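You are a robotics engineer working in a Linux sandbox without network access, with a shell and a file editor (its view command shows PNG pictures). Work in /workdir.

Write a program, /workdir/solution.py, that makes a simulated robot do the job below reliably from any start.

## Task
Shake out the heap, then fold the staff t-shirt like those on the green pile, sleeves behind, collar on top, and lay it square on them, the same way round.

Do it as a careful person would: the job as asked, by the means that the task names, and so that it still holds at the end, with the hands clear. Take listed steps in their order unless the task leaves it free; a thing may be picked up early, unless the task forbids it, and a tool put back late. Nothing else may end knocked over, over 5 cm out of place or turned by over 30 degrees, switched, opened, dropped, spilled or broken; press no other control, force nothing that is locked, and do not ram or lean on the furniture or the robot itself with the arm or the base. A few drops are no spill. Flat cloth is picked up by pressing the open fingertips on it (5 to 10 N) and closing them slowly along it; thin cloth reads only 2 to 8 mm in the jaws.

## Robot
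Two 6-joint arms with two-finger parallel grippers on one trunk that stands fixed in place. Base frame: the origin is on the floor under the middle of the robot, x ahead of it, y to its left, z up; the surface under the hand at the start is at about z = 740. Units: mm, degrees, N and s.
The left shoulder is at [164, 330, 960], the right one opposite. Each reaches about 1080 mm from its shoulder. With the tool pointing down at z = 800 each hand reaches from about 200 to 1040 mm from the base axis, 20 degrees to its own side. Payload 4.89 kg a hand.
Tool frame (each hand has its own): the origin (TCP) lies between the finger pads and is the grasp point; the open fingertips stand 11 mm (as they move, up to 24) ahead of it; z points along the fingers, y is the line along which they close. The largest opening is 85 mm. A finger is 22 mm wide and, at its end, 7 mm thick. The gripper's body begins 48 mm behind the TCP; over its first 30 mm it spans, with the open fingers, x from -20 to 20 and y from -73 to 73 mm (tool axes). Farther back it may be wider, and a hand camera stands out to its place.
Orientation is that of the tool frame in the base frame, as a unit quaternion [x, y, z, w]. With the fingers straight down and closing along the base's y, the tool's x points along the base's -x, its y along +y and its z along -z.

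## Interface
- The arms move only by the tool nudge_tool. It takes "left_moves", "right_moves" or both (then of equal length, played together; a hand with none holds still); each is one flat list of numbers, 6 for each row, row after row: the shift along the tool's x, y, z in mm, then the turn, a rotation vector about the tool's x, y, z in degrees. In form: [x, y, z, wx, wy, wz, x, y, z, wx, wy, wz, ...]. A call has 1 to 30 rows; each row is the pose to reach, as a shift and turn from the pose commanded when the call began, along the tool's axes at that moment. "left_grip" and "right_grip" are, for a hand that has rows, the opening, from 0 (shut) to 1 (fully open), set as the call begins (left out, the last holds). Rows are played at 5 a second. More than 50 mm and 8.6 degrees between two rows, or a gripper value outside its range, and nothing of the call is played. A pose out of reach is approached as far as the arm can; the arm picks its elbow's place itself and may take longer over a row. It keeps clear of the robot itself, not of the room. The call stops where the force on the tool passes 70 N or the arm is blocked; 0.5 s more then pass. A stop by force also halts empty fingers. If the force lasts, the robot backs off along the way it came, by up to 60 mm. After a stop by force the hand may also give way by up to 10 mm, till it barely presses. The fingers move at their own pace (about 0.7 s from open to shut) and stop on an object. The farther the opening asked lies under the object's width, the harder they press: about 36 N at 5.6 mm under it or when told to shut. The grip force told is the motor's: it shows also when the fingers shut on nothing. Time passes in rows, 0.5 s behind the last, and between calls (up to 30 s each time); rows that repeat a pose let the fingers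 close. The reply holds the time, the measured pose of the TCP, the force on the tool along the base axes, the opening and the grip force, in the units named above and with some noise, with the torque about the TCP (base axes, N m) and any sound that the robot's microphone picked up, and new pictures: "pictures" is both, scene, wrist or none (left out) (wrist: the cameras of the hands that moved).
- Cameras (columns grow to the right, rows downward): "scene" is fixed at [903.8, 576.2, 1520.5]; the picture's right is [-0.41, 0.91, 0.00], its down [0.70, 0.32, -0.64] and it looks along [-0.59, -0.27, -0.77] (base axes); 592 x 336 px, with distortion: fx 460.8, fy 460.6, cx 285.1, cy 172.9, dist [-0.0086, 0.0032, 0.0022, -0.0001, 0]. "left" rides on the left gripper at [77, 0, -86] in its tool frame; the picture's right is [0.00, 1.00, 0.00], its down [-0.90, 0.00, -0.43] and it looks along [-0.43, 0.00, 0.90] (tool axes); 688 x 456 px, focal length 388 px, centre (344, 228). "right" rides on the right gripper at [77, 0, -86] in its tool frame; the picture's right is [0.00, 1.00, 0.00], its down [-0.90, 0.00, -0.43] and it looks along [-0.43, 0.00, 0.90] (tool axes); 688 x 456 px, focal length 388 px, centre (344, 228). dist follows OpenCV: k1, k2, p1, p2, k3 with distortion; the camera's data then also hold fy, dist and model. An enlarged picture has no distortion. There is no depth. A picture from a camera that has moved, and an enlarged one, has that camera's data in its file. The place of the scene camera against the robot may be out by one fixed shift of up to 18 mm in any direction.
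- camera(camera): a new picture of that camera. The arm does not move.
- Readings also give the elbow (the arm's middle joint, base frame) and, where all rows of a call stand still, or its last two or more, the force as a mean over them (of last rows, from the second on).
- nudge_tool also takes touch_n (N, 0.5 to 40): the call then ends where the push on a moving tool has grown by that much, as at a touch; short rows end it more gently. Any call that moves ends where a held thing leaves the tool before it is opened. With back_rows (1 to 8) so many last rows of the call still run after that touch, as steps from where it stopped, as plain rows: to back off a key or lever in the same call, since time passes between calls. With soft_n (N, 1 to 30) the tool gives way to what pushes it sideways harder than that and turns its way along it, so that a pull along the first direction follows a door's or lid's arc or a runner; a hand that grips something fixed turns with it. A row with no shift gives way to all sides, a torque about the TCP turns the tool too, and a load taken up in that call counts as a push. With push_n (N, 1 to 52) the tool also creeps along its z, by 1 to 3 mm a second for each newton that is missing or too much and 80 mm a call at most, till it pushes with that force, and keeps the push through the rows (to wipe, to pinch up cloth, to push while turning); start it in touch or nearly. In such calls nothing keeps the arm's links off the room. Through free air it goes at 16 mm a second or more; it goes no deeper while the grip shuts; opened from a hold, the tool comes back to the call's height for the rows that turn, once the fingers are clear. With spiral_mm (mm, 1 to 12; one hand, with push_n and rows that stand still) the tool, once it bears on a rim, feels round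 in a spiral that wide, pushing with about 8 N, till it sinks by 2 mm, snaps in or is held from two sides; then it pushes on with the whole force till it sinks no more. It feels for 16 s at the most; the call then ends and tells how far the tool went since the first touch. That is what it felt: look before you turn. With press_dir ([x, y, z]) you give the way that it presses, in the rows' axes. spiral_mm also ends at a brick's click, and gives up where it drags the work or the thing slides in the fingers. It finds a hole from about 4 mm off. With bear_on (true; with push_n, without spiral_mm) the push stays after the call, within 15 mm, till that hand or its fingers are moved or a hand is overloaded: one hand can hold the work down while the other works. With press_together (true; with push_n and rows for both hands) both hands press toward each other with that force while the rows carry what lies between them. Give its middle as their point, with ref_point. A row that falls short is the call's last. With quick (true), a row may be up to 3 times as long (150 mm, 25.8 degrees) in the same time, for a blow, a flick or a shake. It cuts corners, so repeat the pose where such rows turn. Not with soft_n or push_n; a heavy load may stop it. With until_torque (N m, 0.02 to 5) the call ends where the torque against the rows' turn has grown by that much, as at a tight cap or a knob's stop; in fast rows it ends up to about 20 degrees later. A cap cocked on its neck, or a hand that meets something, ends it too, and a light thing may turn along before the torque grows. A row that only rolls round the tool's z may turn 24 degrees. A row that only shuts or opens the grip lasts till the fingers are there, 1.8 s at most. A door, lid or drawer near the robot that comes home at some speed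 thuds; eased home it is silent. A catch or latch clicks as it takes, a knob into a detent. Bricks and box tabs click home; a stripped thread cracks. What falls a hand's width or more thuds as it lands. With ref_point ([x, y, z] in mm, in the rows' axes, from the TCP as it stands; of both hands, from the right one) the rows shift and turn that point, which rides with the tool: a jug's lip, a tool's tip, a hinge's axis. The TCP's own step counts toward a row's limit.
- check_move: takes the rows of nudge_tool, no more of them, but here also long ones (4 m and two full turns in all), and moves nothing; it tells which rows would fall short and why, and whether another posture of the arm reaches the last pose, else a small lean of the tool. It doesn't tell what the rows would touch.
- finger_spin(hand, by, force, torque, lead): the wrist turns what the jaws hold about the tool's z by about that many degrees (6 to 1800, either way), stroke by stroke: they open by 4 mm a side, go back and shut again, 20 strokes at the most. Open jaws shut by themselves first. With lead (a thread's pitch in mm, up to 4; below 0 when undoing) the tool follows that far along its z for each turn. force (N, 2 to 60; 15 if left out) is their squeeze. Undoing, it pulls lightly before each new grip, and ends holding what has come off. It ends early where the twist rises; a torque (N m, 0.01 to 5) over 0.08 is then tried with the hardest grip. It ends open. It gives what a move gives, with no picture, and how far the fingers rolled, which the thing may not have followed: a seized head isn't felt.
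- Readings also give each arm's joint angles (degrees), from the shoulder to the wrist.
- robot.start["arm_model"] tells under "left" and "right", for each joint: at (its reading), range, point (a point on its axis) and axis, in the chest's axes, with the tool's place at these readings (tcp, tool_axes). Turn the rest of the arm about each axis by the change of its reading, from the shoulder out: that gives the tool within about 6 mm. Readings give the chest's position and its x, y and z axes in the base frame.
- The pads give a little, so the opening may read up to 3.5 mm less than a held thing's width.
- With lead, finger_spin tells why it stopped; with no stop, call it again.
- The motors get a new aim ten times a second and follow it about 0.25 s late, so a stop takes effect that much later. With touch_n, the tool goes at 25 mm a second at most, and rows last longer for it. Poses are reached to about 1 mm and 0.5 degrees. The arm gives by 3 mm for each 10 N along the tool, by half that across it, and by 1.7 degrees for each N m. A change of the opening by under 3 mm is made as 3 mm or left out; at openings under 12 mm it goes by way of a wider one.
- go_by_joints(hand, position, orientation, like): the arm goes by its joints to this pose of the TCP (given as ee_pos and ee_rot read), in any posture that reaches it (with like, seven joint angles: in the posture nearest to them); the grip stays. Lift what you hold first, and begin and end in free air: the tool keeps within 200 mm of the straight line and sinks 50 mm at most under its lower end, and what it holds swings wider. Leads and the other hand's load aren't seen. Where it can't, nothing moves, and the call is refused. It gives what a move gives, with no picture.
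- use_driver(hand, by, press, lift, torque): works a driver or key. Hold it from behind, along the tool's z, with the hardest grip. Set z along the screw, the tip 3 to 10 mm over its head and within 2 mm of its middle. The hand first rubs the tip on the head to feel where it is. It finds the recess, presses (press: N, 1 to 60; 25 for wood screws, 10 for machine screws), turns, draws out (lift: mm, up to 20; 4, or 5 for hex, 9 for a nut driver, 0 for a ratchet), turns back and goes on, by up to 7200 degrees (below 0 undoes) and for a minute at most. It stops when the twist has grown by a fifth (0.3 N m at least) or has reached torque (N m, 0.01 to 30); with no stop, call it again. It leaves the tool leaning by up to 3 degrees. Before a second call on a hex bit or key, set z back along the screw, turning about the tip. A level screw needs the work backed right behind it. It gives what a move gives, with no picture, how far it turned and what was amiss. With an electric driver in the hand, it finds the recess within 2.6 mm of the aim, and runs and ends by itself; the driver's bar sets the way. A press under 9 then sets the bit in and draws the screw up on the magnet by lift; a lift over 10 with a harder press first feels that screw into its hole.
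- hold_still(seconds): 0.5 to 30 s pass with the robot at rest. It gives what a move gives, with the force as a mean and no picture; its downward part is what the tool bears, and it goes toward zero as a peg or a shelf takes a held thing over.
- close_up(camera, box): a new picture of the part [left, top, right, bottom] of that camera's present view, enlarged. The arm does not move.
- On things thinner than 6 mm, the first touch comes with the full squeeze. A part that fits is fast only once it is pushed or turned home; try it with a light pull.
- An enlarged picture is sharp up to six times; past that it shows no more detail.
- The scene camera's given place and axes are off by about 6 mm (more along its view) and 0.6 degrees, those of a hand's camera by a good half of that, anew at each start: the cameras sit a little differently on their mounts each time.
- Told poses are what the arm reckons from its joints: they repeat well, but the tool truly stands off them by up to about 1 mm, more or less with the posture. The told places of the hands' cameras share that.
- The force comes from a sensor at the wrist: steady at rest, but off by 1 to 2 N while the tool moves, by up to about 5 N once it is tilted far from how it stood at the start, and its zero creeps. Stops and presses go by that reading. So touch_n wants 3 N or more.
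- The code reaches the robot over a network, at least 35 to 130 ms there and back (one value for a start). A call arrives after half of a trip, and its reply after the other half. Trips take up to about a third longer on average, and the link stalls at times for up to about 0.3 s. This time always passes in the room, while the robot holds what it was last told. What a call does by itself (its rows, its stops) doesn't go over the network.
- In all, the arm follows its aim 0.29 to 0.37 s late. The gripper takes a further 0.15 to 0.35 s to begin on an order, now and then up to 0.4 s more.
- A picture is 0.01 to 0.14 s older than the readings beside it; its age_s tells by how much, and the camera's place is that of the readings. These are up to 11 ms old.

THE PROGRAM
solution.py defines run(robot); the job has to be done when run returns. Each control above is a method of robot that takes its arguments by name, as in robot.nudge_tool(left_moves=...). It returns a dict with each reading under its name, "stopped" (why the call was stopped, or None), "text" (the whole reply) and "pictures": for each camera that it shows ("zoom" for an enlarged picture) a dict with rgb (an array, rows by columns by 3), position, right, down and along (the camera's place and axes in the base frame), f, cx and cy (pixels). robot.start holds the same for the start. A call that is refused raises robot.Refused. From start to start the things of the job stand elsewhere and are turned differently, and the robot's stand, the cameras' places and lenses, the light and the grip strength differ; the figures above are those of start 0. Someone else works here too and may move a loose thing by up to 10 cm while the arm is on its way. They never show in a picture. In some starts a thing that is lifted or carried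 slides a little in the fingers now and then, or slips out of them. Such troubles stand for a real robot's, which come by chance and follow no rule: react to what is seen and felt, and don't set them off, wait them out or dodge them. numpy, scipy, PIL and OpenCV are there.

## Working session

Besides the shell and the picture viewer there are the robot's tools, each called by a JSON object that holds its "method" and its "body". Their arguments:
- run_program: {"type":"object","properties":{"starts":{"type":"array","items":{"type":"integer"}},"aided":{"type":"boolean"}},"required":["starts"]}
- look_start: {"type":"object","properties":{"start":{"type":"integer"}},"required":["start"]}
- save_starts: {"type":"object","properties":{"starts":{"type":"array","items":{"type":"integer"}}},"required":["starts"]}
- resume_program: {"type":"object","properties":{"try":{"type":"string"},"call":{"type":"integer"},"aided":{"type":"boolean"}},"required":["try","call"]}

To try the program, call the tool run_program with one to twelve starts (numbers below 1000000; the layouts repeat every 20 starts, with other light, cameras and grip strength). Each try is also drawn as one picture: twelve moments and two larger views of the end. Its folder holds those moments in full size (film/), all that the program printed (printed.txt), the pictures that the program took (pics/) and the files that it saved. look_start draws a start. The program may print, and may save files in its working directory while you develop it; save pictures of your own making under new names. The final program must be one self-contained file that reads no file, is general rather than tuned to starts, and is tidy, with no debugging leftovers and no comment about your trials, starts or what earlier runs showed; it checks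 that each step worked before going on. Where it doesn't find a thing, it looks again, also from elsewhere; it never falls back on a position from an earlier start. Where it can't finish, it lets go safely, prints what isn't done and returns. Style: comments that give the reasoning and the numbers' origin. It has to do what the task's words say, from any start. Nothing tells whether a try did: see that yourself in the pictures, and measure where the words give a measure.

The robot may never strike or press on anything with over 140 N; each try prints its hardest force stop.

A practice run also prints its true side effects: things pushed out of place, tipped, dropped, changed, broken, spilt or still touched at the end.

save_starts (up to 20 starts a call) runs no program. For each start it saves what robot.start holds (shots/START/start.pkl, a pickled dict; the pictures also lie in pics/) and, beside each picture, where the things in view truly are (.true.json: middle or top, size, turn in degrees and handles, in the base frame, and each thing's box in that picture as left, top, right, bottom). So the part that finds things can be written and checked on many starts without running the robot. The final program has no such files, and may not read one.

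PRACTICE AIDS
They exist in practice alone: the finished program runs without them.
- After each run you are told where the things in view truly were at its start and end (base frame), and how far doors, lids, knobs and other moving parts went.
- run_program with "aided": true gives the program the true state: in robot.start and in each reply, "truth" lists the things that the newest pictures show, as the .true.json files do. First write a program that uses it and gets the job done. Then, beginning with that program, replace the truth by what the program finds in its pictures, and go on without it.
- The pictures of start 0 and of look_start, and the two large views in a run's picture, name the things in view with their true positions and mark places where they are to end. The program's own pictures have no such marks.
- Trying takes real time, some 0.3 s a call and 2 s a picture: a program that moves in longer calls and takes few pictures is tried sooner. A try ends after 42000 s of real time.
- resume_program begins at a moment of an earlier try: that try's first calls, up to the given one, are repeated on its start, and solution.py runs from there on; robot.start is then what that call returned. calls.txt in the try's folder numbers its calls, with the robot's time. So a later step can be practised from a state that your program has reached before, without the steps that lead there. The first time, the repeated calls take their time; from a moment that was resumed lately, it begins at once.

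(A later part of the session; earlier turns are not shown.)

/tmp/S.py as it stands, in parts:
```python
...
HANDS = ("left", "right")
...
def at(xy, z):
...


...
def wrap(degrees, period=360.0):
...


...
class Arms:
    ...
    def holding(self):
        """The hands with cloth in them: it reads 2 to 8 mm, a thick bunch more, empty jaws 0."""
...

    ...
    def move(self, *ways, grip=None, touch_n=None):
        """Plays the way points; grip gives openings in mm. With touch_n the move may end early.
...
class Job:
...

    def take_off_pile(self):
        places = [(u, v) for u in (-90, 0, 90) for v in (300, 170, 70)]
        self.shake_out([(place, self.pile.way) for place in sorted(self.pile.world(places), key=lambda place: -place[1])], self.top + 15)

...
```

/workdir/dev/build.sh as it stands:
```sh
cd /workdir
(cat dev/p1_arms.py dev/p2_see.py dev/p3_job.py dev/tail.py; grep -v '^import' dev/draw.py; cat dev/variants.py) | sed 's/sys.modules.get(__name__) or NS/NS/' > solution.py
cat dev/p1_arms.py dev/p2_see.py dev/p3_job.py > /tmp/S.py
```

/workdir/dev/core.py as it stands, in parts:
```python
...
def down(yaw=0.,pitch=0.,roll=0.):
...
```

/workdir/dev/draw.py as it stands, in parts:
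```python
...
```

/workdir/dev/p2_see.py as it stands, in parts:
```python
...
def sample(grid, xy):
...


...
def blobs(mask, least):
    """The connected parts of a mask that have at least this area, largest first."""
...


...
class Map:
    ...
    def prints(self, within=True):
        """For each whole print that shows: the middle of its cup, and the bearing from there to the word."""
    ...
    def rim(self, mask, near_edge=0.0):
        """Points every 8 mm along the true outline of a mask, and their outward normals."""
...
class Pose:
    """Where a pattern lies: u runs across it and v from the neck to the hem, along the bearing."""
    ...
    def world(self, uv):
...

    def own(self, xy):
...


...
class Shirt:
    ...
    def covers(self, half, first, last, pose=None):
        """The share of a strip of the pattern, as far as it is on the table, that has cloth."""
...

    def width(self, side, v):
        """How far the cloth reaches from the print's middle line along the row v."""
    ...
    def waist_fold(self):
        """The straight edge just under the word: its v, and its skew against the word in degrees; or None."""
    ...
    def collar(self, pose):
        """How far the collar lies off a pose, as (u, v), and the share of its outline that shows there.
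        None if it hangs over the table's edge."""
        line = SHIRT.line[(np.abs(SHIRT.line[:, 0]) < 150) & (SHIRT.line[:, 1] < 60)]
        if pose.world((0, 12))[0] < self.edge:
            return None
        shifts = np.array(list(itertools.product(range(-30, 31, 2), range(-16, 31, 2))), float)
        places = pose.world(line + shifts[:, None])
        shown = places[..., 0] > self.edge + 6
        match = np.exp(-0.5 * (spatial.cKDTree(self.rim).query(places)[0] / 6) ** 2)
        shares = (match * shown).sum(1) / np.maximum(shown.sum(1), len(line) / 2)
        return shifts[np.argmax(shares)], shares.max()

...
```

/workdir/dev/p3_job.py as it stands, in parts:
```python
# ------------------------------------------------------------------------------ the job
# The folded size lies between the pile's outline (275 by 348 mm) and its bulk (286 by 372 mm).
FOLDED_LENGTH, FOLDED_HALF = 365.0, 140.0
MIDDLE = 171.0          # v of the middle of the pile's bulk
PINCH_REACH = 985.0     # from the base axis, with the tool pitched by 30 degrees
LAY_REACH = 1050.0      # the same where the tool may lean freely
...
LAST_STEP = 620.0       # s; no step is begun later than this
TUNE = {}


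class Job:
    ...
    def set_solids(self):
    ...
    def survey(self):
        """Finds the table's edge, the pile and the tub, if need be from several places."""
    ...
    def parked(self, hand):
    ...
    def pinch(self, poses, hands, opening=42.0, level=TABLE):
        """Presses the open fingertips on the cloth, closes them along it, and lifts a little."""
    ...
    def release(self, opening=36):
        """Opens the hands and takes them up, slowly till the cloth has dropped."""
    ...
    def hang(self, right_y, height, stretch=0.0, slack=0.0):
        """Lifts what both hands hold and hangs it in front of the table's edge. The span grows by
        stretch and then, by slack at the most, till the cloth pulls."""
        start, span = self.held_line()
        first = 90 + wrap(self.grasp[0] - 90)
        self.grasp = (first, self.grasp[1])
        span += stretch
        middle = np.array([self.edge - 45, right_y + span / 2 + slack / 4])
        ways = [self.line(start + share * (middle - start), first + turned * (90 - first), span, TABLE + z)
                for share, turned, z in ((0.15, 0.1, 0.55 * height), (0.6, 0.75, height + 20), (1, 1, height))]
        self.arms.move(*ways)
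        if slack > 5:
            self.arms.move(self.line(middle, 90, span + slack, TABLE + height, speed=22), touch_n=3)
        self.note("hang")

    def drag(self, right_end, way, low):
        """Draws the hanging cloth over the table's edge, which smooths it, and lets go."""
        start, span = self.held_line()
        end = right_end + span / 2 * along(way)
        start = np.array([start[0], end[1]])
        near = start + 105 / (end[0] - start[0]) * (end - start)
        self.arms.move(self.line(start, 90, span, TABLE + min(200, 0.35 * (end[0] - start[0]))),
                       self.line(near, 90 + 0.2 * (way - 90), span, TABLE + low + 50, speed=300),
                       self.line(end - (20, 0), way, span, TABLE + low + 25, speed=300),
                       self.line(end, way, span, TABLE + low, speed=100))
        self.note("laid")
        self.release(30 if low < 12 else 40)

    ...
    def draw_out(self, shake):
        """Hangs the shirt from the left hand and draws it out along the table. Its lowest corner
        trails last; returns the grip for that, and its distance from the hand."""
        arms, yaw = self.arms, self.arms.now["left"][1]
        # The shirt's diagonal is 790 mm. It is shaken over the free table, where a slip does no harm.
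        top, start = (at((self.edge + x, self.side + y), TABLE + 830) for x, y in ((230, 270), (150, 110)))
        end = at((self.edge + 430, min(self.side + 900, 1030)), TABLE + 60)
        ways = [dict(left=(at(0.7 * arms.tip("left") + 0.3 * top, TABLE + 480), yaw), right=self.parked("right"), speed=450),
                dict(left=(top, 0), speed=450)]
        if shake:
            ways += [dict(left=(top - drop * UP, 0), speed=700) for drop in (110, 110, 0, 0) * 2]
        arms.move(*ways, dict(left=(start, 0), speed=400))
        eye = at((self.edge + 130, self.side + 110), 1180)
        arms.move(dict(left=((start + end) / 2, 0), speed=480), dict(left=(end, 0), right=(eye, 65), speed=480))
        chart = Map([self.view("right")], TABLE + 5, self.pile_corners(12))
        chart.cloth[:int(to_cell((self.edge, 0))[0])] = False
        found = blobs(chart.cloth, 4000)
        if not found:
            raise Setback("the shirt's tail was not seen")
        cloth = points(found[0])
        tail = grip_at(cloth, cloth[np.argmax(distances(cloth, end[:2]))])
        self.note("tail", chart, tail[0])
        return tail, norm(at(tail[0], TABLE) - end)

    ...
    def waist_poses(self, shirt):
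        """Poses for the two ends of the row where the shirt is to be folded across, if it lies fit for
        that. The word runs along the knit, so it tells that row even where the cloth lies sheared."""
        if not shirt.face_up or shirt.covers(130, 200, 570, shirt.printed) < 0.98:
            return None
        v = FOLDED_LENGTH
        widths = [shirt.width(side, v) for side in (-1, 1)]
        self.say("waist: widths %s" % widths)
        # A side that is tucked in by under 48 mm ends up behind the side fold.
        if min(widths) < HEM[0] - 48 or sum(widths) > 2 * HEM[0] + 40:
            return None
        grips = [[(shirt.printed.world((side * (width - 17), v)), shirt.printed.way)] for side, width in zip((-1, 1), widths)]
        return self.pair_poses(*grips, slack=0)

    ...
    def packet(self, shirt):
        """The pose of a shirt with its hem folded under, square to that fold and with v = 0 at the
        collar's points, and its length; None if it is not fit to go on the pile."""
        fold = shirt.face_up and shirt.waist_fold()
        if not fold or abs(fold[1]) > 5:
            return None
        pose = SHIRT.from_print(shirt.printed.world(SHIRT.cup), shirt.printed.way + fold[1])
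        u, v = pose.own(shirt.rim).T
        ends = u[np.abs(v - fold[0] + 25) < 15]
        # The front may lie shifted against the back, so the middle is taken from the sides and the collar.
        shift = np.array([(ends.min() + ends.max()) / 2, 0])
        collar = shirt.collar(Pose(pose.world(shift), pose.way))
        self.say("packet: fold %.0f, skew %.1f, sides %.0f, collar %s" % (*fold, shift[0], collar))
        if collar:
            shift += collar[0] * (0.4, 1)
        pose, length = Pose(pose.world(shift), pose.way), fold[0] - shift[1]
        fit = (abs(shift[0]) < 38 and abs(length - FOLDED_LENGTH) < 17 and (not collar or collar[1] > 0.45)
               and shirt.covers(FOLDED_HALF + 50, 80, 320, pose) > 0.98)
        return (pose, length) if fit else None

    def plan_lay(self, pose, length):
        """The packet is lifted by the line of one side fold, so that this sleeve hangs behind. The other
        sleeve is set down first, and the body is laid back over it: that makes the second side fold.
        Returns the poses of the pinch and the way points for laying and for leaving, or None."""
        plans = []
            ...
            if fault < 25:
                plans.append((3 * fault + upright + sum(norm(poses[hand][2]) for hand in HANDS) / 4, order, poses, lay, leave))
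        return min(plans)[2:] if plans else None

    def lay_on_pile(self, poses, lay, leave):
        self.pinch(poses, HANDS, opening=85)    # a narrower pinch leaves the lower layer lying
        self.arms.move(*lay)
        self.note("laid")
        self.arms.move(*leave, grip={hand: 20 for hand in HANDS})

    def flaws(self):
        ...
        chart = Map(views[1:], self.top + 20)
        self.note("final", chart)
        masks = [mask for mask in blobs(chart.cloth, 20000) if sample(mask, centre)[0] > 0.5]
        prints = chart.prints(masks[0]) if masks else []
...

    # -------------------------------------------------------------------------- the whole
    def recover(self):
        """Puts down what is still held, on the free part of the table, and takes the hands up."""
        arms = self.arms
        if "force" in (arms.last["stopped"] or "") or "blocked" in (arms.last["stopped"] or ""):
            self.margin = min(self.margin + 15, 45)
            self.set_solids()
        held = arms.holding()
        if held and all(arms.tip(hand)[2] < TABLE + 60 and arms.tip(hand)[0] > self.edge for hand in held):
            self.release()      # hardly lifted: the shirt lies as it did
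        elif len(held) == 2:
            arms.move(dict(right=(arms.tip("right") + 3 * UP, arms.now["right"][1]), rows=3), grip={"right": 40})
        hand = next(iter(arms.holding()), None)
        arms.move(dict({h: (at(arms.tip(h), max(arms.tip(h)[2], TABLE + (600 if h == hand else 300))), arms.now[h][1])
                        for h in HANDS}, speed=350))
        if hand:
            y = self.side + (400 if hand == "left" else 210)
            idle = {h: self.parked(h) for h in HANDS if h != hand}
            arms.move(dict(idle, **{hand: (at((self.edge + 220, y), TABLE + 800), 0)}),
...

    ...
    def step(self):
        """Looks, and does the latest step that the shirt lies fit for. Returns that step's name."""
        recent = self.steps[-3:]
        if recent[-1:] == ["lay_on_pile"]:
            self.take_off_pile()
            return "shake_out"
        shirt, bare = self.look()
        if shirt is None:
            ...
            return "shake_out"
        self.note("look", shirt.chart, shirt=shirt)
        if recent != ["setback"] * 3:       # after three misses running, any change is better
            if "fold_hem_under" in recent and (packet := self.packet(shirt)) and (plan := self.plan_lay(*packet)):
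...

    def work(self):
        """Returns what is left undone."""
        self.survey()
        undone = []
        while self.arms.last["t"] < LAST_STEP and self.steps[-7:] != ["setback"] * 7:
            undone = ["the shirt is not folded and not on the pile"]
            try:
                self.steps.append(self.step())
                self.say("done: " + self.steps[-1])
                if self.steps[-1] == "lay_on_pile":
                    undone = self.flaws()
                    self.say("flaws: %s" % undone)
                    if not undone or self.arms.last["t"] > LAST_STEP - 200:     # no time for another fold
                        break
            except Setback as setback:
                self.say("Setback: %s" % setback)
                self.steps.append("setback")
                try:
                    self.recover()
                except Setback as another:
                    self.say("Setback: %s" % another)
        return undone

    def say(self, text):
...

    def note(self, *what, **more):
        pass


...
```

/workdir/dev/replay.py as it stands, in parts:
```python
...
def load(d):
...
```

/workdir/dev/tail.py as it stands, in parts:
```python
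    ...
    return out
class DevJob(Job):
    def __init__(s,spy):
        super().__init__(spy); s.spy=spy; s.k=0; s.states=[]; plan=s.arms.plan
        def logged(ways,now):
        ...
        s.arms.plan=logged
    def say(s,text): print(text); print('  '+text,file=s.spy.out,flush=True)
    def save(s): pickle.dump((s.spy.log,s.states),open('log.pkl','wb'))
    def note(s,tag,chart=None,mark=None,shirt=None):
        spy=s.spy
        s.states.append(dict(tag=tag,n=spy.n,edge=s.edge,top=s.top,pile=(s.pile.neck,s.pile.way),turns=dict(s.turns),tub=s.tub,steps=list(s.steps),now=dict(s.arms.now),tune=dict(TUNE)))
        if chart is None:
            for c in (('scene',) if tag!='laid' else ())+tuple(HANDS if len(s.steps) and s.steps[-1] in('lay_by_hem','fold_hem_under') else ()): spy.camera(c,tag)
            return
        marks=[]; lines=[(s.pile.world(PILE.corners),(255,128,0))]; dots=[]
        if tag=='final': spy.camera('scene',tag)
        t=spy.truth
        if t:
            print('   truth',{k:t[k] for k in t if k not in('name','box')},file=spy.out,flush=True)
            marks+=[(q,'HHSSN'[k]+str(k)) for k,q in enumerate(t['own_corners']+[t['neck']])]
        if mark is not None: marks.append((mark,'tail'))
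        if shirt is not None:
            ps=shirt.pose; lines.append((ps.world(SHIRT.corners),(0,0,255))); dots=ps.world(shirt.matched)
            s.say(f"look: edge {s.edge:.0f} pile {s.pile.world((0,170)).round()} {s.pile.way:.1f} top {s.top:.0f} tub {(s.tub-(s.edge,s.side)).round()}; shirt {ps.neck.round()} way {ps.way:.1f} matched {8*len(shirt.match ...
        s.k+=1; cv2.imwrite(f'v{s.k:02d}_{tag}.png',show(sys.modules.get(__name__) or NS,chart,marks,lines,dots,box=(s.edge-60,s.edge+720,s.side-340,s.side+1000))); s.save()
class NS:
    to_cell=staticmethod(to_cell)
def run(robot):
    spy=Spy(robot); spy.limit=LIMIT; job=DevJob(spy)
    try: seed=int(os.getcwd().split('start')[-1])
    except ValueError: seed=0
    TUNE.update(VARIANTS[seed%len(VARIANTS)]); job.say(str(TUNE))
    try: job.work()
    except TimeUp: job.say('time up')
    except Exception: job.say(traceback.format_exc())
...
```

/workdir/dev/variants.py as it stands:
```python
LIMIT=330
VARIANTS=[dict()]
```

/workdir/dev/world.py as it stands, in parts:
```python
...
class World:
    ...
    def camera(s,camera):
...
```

```bash
cd /workdir; for k in 1 2 3; do :; done; cp dev/p3_job.py dev/p3_job_pre3.py; cp dev/tail.py dev/tail_b2.py; python - <<'EOF'
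import re
p='/workdir/dev/p3_job.py'; s=open(p).read()
def rep(a,b,n=1):
    global s
    assert s.count(a)==n,(a,s.count(a))
    s=s.replace(a,b)
rep('''# The folded size lies between the pile's outline (275 by 348 mm) and its bulk (286 by 372 mm).
FOLDED_LENGTH, FOLDED_HALF = 365.0, 140.0
''','''# The folded size lies between the pile's outline (275 by 348 mm) and its bulk (286 by 372 mm).
# The length is that on the table; the side folds take 8 mm off it.
FOLDED_LENGTH, FOLDED_HALF = 368.0, 140.0
''')
rep('TUNE = {}\n','')
rep('        self.note("hang")\n','')
rep('''        self.note("laid")
        self.release(30''','''        self.release(30''')
rep('        self.note("tail", chart, tail[0])\n','')
rep('        self.say("waist: widths %s" % widths)\n','')
rep('''        # The front may lie shifted against the back, so the middle is taken from the sides and the collar.
        shift = np.array([(ends.min() + ends.max()) / 2, 0])
        collar = shirt.collar(Pose(pose.world(shift), pose.way))
        self.say("packet: fold %.0f, skew %.1f, sides %.0f, collar %s" % (*fold, shift[0], collar))
        if collar:
            shift += collar[0] * (0.4, 1)
        pose, length = Pose(pose.world(shift), pose.way), fold[0] - shift[1]
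        fit = (abs(shift[0]) < 38 and abs(length - FOLDED_LENGTH) < 17 and (not collar or collar[1] > 0.45)
               and shirt.covers(FOLDED_HALF + 50, 80, 320, pose) > 0.98)
''','''        # The front may lie shifted against the back; the collar then stays midway between the sides.
        middle = (ends.min() + ends.max()) / 2
        neck, shown = shirt.collar(Pose(pose.world((middle, 0)), pose.way))
        pose, length = Pose(pose.world((middle, neck)), pose.way), fold[0] - neck
        fit = (abs(middle) < 38 and abs(length - FOLDED_LENGTH) < 16 and shown > 0.45
               and shirt.covers(FOLDED_HALF + 50, 80, 320, pose) > 0.98)
''')
rep('''        Returns the poses of the pinch and the way points for laying and for leaving, or None."""''',
'''        Returns the poses of the pinch, the way points for laying and for leaving, and the side; or None."""''')
s=re.sub(r'            self\.say\("order %d fault.*\n','',s)
rep('order, poses, lay, leave))','order, poses, lay, leave, side))')
rep('''    def lay_on_pile(self, poses, lay, leave):
        self.pinch(poses, HANDS, opening=85)    # a narrower pinch leaves the lower layer lying
        self.arms.move(*lay)
        self.note("laid")
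        self.arms.move(*leave, grip={hand: 20 for hand in HANDS})
''','''    def lay_on_pile(self, poses, lay, leave, side):
        def over(height, **pace):
            return dict(right=(at(self.pile.world((-side * 122, 332)), self.top + height), 0), **pace)

        self.pinch(poses, HANDS, opening=85)    # a narrower pinch leaves the lower layer lying
        self.arms.move(*lay)
        self.arms.move(*leave, grip={hand: 20 for hand in HANDS})
        # Where the waist fold crosses the second side fold the cloth bellies up; a pat of 3 N lays it down.
        self.arms.move(over(130, left=self.parked("left"), speed=400), over(75, speed=300), over(28, speed=150),
                       over(12, speed=50), over(12, rows=2), over(90, speed=200), grip={hand: 30 for hand in HANDS})
''')
rep('        self.note("final", chart)\n','')
s=re.sub(r'        self\.say\("final: .*\n','',s)
rep('        self.note("look", shirt.chart, shirt=shirt)\n','')
i=s.index('    def work(self):')
s=s[:i]+'''    def work(self):
        """Returns what is left undone."""
        undone = ["the shirt is not folded and not on the pile"]
        while self.arms.last["t"] < LAST_STEP and self.steps[-7:] != ["setback"] * 7:
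            try:
                self.steps.append(self.step())
                if self.steps[-1] == "lay_on_pile":
                    flaws = self.flaws()
                    if not flaws or self.arms.last["t"] > LAST_STEP - 200:     # no time for another fold
                        return flaws
            except (Setback, ValueError) as setback:    # ValueError: too little was seen to measure
                print("Setback: %s" % setback)
                self.steps.append("setback")
                self.recover()
        return undone


def run(robot):
    for text in Job(robot).work():
        print("Not done: " + text)
'''
rep('''    def recover(self):
        """Puts down what is still held, on the free part of the table, and takes the hands up."""
        arms = self.arms
        if "force" in (arms.last["stopped"] or "") or "blocked" in (arms.last["stopped"] or ""):
            self.margin = min(self.margin + 15, 45)
            self.set_solids()
        held = arms.holding()
''','''    def recover(self):
        """Frees the hands after a setback; that move may meet with one too."""
        for _ in range(3):
            stopped = self.arms.last["stopped"] or ""
            if self.tub is not None and ("force" in stopped or "blocked" in stopped):
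                self.margin = min(self.margin + 15, 45)
                self.set_solids()
            try:
                return self.put_down()
            except Setback as setback:
                print("Setback: %s" % setback)

    def put_down(self):
        """Puts down what is still held, on the free part of the table, and takes the hands up."""
        arms = self.arms
        held = arms.holding()
''')
rep('''        recent = self.steps[-3:]
        if recent[-1:] == ["lay_on_pile"]:''','''        recent = self.steps[-3:]
        if "survey" not in self.steps:
            self.survey()
            return "survey"
        if recent[-1:] == ["lay_on_pile"]:''')
open(p,'w').write(s)

p='/workdir/dev/p2_see.py'; s=open(p).read()
rep('''        """How far the collar lies off a pose, as (u, v), and the share of its outline that shows there.
        None if it hangs over the table's edge."""''','''        """The v of the collar's points in a pose, and the share of the collar's outline that shows there.
        A collar that hangs over the table's edge cannot be seen, and is pulled straight by its weight."""''')
rep('''        if pose.world((0, 12))[0] < self.edge:
            return None
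''','''        if pose.world((0, 12))[0] < self.edge:
            return -5.0, 1.0
''')
rep("return shifts[np.argmax(shares)], shares.max()","return shifts[np.argmax(shares), 1], shares.max()")
open(p,'w').write(s)

p='/workdir/dev/tail.py'; s=open(p).read()
i=s.index('    def say(s,text)')
s=s[:i]+'''    def say(s,text): print(text)
    def save(s): pickle.dump((s.spy.log,s.states),open('log.pkl','wb'))
    def hang(s,*a,**k): super().hang(*a,**k); s.note('hang')
    def draw_out(s,shake): r=super().draw_out(shake); s.note('tail',MAPS[-1],r[0][0]); s.say(f'tail length {r[1]:.0f}'); return r
    def look(s):
        r=super().look()
        if r[0] is not None: s.note('look',r[0].chart,shirt=r[0])
        else: s.say(f'no shirt, bare {r[1]}')
        return r
    def step(s):
        try: r=super().step()
        except ValueError: s.say(traceback.format_exc()); raise
        s.say(f'done: {r} t={s.spy.t:.0f}'); return r
    def waist_poses(s,sh):
        r=super().waist_poses(sh)
        if sh.face_up: s.say(f'waist: covers {sh.covers(130,200,570,sh.printed):.2f} widths {[sh.width(k,FOLDED_LENGTH) for k in (-1,1)]} {bool(r)}')
        return r
    def packet(s,sh):
        r=super().packet(sh); f=sh.face_up and sh.waist_fold(); s.say(f'packet: fold {f} {r and (sh.printed.own(r[0].neck).round(),r[1])}'); return r
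    def plan_lay(s,*a): r=super().plan_lay(*a); s.say(f'order {bool(r)}'); return r
    def flaws(s):
        r=super().flaws(); chart=MAPS[-1]; s.note('final',chart)
        try:
            m=[m for m in blobs(chart.cloth,20000) if sample(m,s.pile.world((0,MIDDLE)))[0]>.5][0]; own=s.pile.own(chart.rim(m)[0])-(0,MIDDLE); p=chart.prints(m)[0]
            s.say(f'final: {own.min(0).round()}..{own.max(0).round()} shift {(s.pile.own(p[0])-s.cup_goal).round()} turn {wrap(p[1]-s.pile.way):.1f}')
        except Exception: pass
        s.say(f'flaws: {r}'); return r
'''+s[s.index('    def note(s'):]
s=s.replace(",tune=dict(TUNE)","").replace("class DevJob(Job):",'''MAPS=[]; _Map=Map
class Map(_Map):
    def __init__(s,*a,**k): super().__init__(*a,**k); MAPS[:]=[s]
_print=print; OUT=[]
def print(*a,**k):
    _print(*a,**k)
    if OUT and 'file' not in k: _print(' ',*a,file=OUT[0],flush=True)
class DevJob(Job):''')
s=s.replace("s.spy=spy; s.k=0;","s.spy=spy; OUT[:]=[spy.out]; s.k=0;")
s=s.replace("for c in (('scene',) if tag!='laid' else ())+tuple(HANDS if len(s.steps) and s.steps[-1] in('lay_by_hem','fold_hem_under') else ()): spy.camera(c,tag)","spy.camera('scene',tag)")
s=s.replace('''    try: seed=int(os.getcwd().split('start')[-1])
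    except ValueError: seed=0
    TUNE.update(VARIANTS[seed%len(VARIANTS)]); job.say(str(TUNE))
    try: job.work()
''','''    try: job.say(f'undone: {job.work()}')
''')
open(p,'w').write(s)
EOF
echo "LIMIT=400" > dev/variants.py; sh dev/build.sh; grep -n "say\|note\|TUNE" dev/p[123]_*[a-z].py | grep -v "_pre3\|lay1"; (python dev/world.py 1 0 1 2 3 4 5 6 7 8 9 > /tmp/w1.txt 2>&1 & python dev/world.py 1 10 11 12 13 14 15 16 17 18 19 > /tmp/w2.txt 2>&1; wait); cat /tmp/w1.txt /tmp/w2.txt | cut -c1-600
```

```text
== 0 t=145 cpu=6 ['survey t=11', 'tail length 524', 'tail length 710', 'shake_out t=56', 'lay_by_side t=75', 'lay_by_hem t=95', 'fold_hem_under t=112', 'lay_on_pile t=143', 'flaws: []', 'un[]']
== 1 t=180 cpu=8 ['survey t=11', 'tail length 384', 'tail length 708', 'shake_out t=57', 'tail length 706', 'shake_out t=90', 'lay_by_side t=109', "FAULT 13 in lay_by_hem/drag {'rtub7': 13}", "FAULT 10 in drag/release {'rtub7': 12}", 'lay_by_hem t=130', 'fold_hem_under t=147', "FAULT 6 in lay_on_pile/pinch {'rreach': 6}", 'lay_on_pile t=178', 'flaws: []', 'un[]']
== 2 t=166 cpu=7 ['survey t=11', 'tail length 707', 'shake_out t=43', 'tail length 701', 'shake_out t=76', 'lay_by_side t=95', 'lay_by_hem t=116', 'fold_hem_under t=133', 'lay_on_pile t=164', 'flaws: []', 'un[]']
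== 3 t=178 cpu=8 ['survey t=11', 'tail length 387', 'tail length 705', 'shake_out t=56', 'tail length 705', 'shake_out t=89', 'lay_by_side t=108', "FAULT 13 in lay_by_hem/drag {'rreach': 13}", "FAULT 13 in drag/release {'rreach': 13}", 'lay_by_hem t=128', 'fold_hem_under t=146', 'lay_on_pile t=176', 'flaws: []', 'un[]']
== 4 t=133 cpu=6 ['survey t=11', 'tail length 665', 'shake_out t=43', 'lay_by_side t=63', 'lay_by_hem t=83', 'fold_hem_under t=100', 'lay_on_pile t=131', 'flaws: []', 'un[]']
== 5 t=146 cpu=6 ['survey t=11', 'tail length 526', 'tail length 708', 'shake_out t=56', 'lay_by_side t=75', 'lay_by_hem t=96', 'fold_hem_under t=113', 'lay_on_pile t=144', 'flaws: []', 'un[]']
== 6 t=145 cpu=6 ['survey t=11', 'tail length 522', 'tail length 708', 'shake_out t=57', 'lay_by_side t=75', 'lay_by_hem t=95', 'fold_hem_under t=113', 'lay_on_pile t=144', 'flaws: []', 'un[]']
== 7 t=134 cpu=6 ['survey t=12', 'tail length 663', 'shake_out t=43', 'lay_by_side t=63', 'lay_by_hem t=84', 'fold_hem_under t=101', 'lay_on_pile t=132', 'flaws: []', 'un[]']
== 8 t=146 cpu=7 ['survey t=12', 'tail length 523', 'tail length 705', 'shake_out t=56', 'lay_by_side t=76', 'lay_by_hem t=96', 'fold_hem_under t=114', 'lay_on_pile t=144', 'flaws: []', 'un[]']
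== 9 t=133 cpu=6 ['survey t=11', 'tail length 708', 'shake_out t=43', 'lay_by_side t=62', 'lay_by_hem t=83', 'fold_hem_under t=100', 'lay_on_pile t=131', 'flaws: []', 'un[]']
== 10 t=164 cpu=7 ['survey t=11', 'tail length 707', 'shake_out t=42', 'tail length 701', 'shake_out t=75', 'lay_by_side t=94', 'lay_by_hem t=114', 'fold_hem_under t=132', 'lay_on_pile t=162', 'flaws: []', 'un[]']
== 11 t=134 cpu=6 ['survey t=12', 'tail length 663', 'shake_out t=43', "FAULT 6 in lay_by_side/pinch {'rreach': 6}", 'lay_by_side t=63', 'lay_by_hem t=84', 'fold_hem_under t=101', 'lay_on_pile t=132', 'flaws: []', 'un[]']
== 12 t=146 cpu=6 ['survey t=12', 'tail length 708', 'shake_out t=43', 'tail length 704', 'shake_out t=76', 'lay_by_side t=95', "FAULT 8 in fold_hem_under/pinch {'rreach': 6, 'gap': 8}", 'fold_hem_under t=113', 'lay_on_pile t=144', 'flaws: []', 'un[]']
    GAP 15 row 7/13 t100
== 13 t=132 cpu=6 ['survey t=12', 'tail length 661', 'shake_out t=44', 'lay_by_side t=63', 'lay_by_hem t=83', 'fold_hem_under t=100', 'lay_on_pile t=131', 'flaws: []', 'un[]']
== 14 t=133 cpu=6 ["FAULT 28 in calibrate/look_from {'rwall2': 28}", "FAULT 9 in calibrate/look_from {'rwall2': 14}", 'survey t=11', 'tail length 663', 'shake_out t=42', 'lay_by_side t=62', 'lay_by_hem t=83', 'fold_hem_under t=100', 'lay_on_pile t=131', 'flaws: []', 'un[]']
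== 15 t=167 cpu=8 ['survey t=11', 'tail length 709', 'shake_out t=43', 'tail length 705', 'shake_out t=76', 'lay_by_side t=96', 'lay_by_hem t=116', 'fold_hem_under t=134', 'lay_on_pile t=165', 'flaws: []', 'un[]']
== 16 t=178 cpu=7 ['survey t=12', 'tail length 382', 'tail length 708', 'shake_out t=56', 'tail length 702', 'shake_out t=89', 'lay_by_side t=108', 'lay_by_hem t=128', 'fold_hem_under t=146', 'lay_on_pile t=176', 'flaws: []', 'un[]']
== 17 t=165 cpu=7 ['survey t=11', 'tail length 708', 'shake_out t=43', 'tail length 702', 'shake_out t=75', 'lay_by_side t=94', 'lay_by_hem t=115', 'fold_hem_under t=132', 'lay_on_pile t=163', 'flaws: []', 'un[]']
== 18 t=133 cpu=6 ['survey t=11', 'tail length 709', 'shake_out t=44', 'lay_by_side t=62', 'lay_by_hem t=82', 'fold_hem_under t=100', 'lay_on_pile t=131', 'flaws: []', 'un[]']
== 19 t=134 cpu=6 ['survey t=11', 'tail length 661', 'shake_out t=43', 'lay_by_side t=63', 'lay_by_hem t=84', 'fold_hem_under t=101', 'lay_on_pile t=132', 'flaws: []', 'un[]']
```

```bash
cd /workdir; grep -h FAULT runs/022_start214/log.txt | head; cat > /tmp/dec.py <<'EOF'
import sys,glob,time; sys.path[:0]=['/workdir/dev','/tmp']
from replay import *
for d in sorted(glob.glob('/workdir/runs/022_start*')):
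    log,states=load(d)
    looks=[s for s in states if s['tag']=='look']; out=[]
    for k,st in enumerate(looks):
        j,sh,es=look(d,k,4)
        if sh is None: out.append('none'); continue
        j.steps=['survey']+j.steps
        j.look=lambda:(sh,True)
        for name in ('lay_on_pile','fold_hem_under','lay_by_hem','lay_by_side','shake_out','take_off_pile'): setattr(j,name,lambda *a:None)
        if j.steps[-1]=='lay_on_pile': j.steps.pop()
        t=time.time(); r=j.step(); out.append(r.replace('lay_','').replace('by_','')+('(%.1fs)'%(time.time()-t) if time.time()-t>1 else ''))
    print(d[-3:],out); print('    was',[s.replace('lay_','').replace('by_','') for s in looks[-1]['steps']])
EOF
python /tmp/dec.py
```

```text
  FAULT 25 in calibrate/look_from {'rwall2': 25}
202 ['shake_out', 'shake_out', 'side', 'hem', 'side', 'hem', 'fold_hem_under', 'shake_out', 'shake_out', 'shake_out']
    was ['setback', 'shake_out', 'side', 'setback', 'side', 'hem', 'fold_hem_under', 'shake_out', 'setback']
204 ['shake_out', 'side', 'hem', 'fold_hem_under', 'on_pile']
    was ['shake_out', 'side', 'hem', 'fold_hem_under']
205 ['shake_out', 'side', 'fold_hem_under', 'shake_out', 'shake_out', 'shake_out']
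    was ['shake_out', 'side', 'fold_hem_under', 'on_pile', 'shake_out', 'shake_out']
206 ['shake_out', 'shake_out', 'hem', 'hem', 'shake_out', 'shake_out', 'shake_out']
    was ['setback', 'shake_out', 'setback', 'side', 'shake_out', 'shake_out']
207 ['shake_out', 'side', 'hem', 'fold_hem_under', 'fold_hem_under', 'shake_out', 'side', 'fold_hem_under']
    was ['shake_out', 'side', 'hem', 'setback', 'fold_hem_under', 'shake_out', 'side']
209 ['shake_out', 'shake_out', 'shake_out', 'shake_out', 'shake_out', 'shake_out', 'side', 'hem']
    was ['shake_out', 'shake_out', 'setback', 'setback', 'setback', 'shake_out', 'side']
211 ['shake_out', 'side', 'hem', 'fold_hem_under', 'fold_hem_under', 'shake_out', 'shake_out', 'shake_out']
    was ['shake_out', 'side', 'hem', 'setback', 'fold_hem_under', 'shake_out', 'shake_out']
212 ['shake_out', 'side', 'side', 'side', 'hem', 'fold_hem_under', 'shake_out']
    was ['shake_out', 'setback', 'setback', 'side', 'hem', 'fold_hem_under']
213 ['shake_out', 'shake_out', 'side', 'hem', 'hem', 'shake_out', 'shake_out']
    was ['shake_out', 'shake_out', 'side', 'side', 'shake_out', 'setback']
214 ['shake_out', 'shake_out', 'side', 'hem', 'fold_hem_under', 'on_pile', 'on_pile', 'on_pile', 'shake_out', 'shake_out', 'shake_out']
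    was ['setback', 'shake_out', 'side', 'hem', 'fold_hem_under', 'setback', 'setback', 'setback', 'setback', 'shake_out']
216 ['shake_out', 'side', 'hem', 'hem', 'hem', 'shake_out', 'shake_out', 'shake_out', 'shake_out']
    was ['shake_out', 'side', 'setback', 'setback', 'setback', 'shake_out', 'setback', 'setback']
218 ['shake_out', 'side', 'hem', 'hem', 'fold_hem_under', 'shake_out', 'shake_out', 'side', 'side', 'hem']
    was ['shake_out', 'side', 'setback', 'hem', 'fold_hem_under', 'shake_out', 'shake_out', 'setback', 'side']
```

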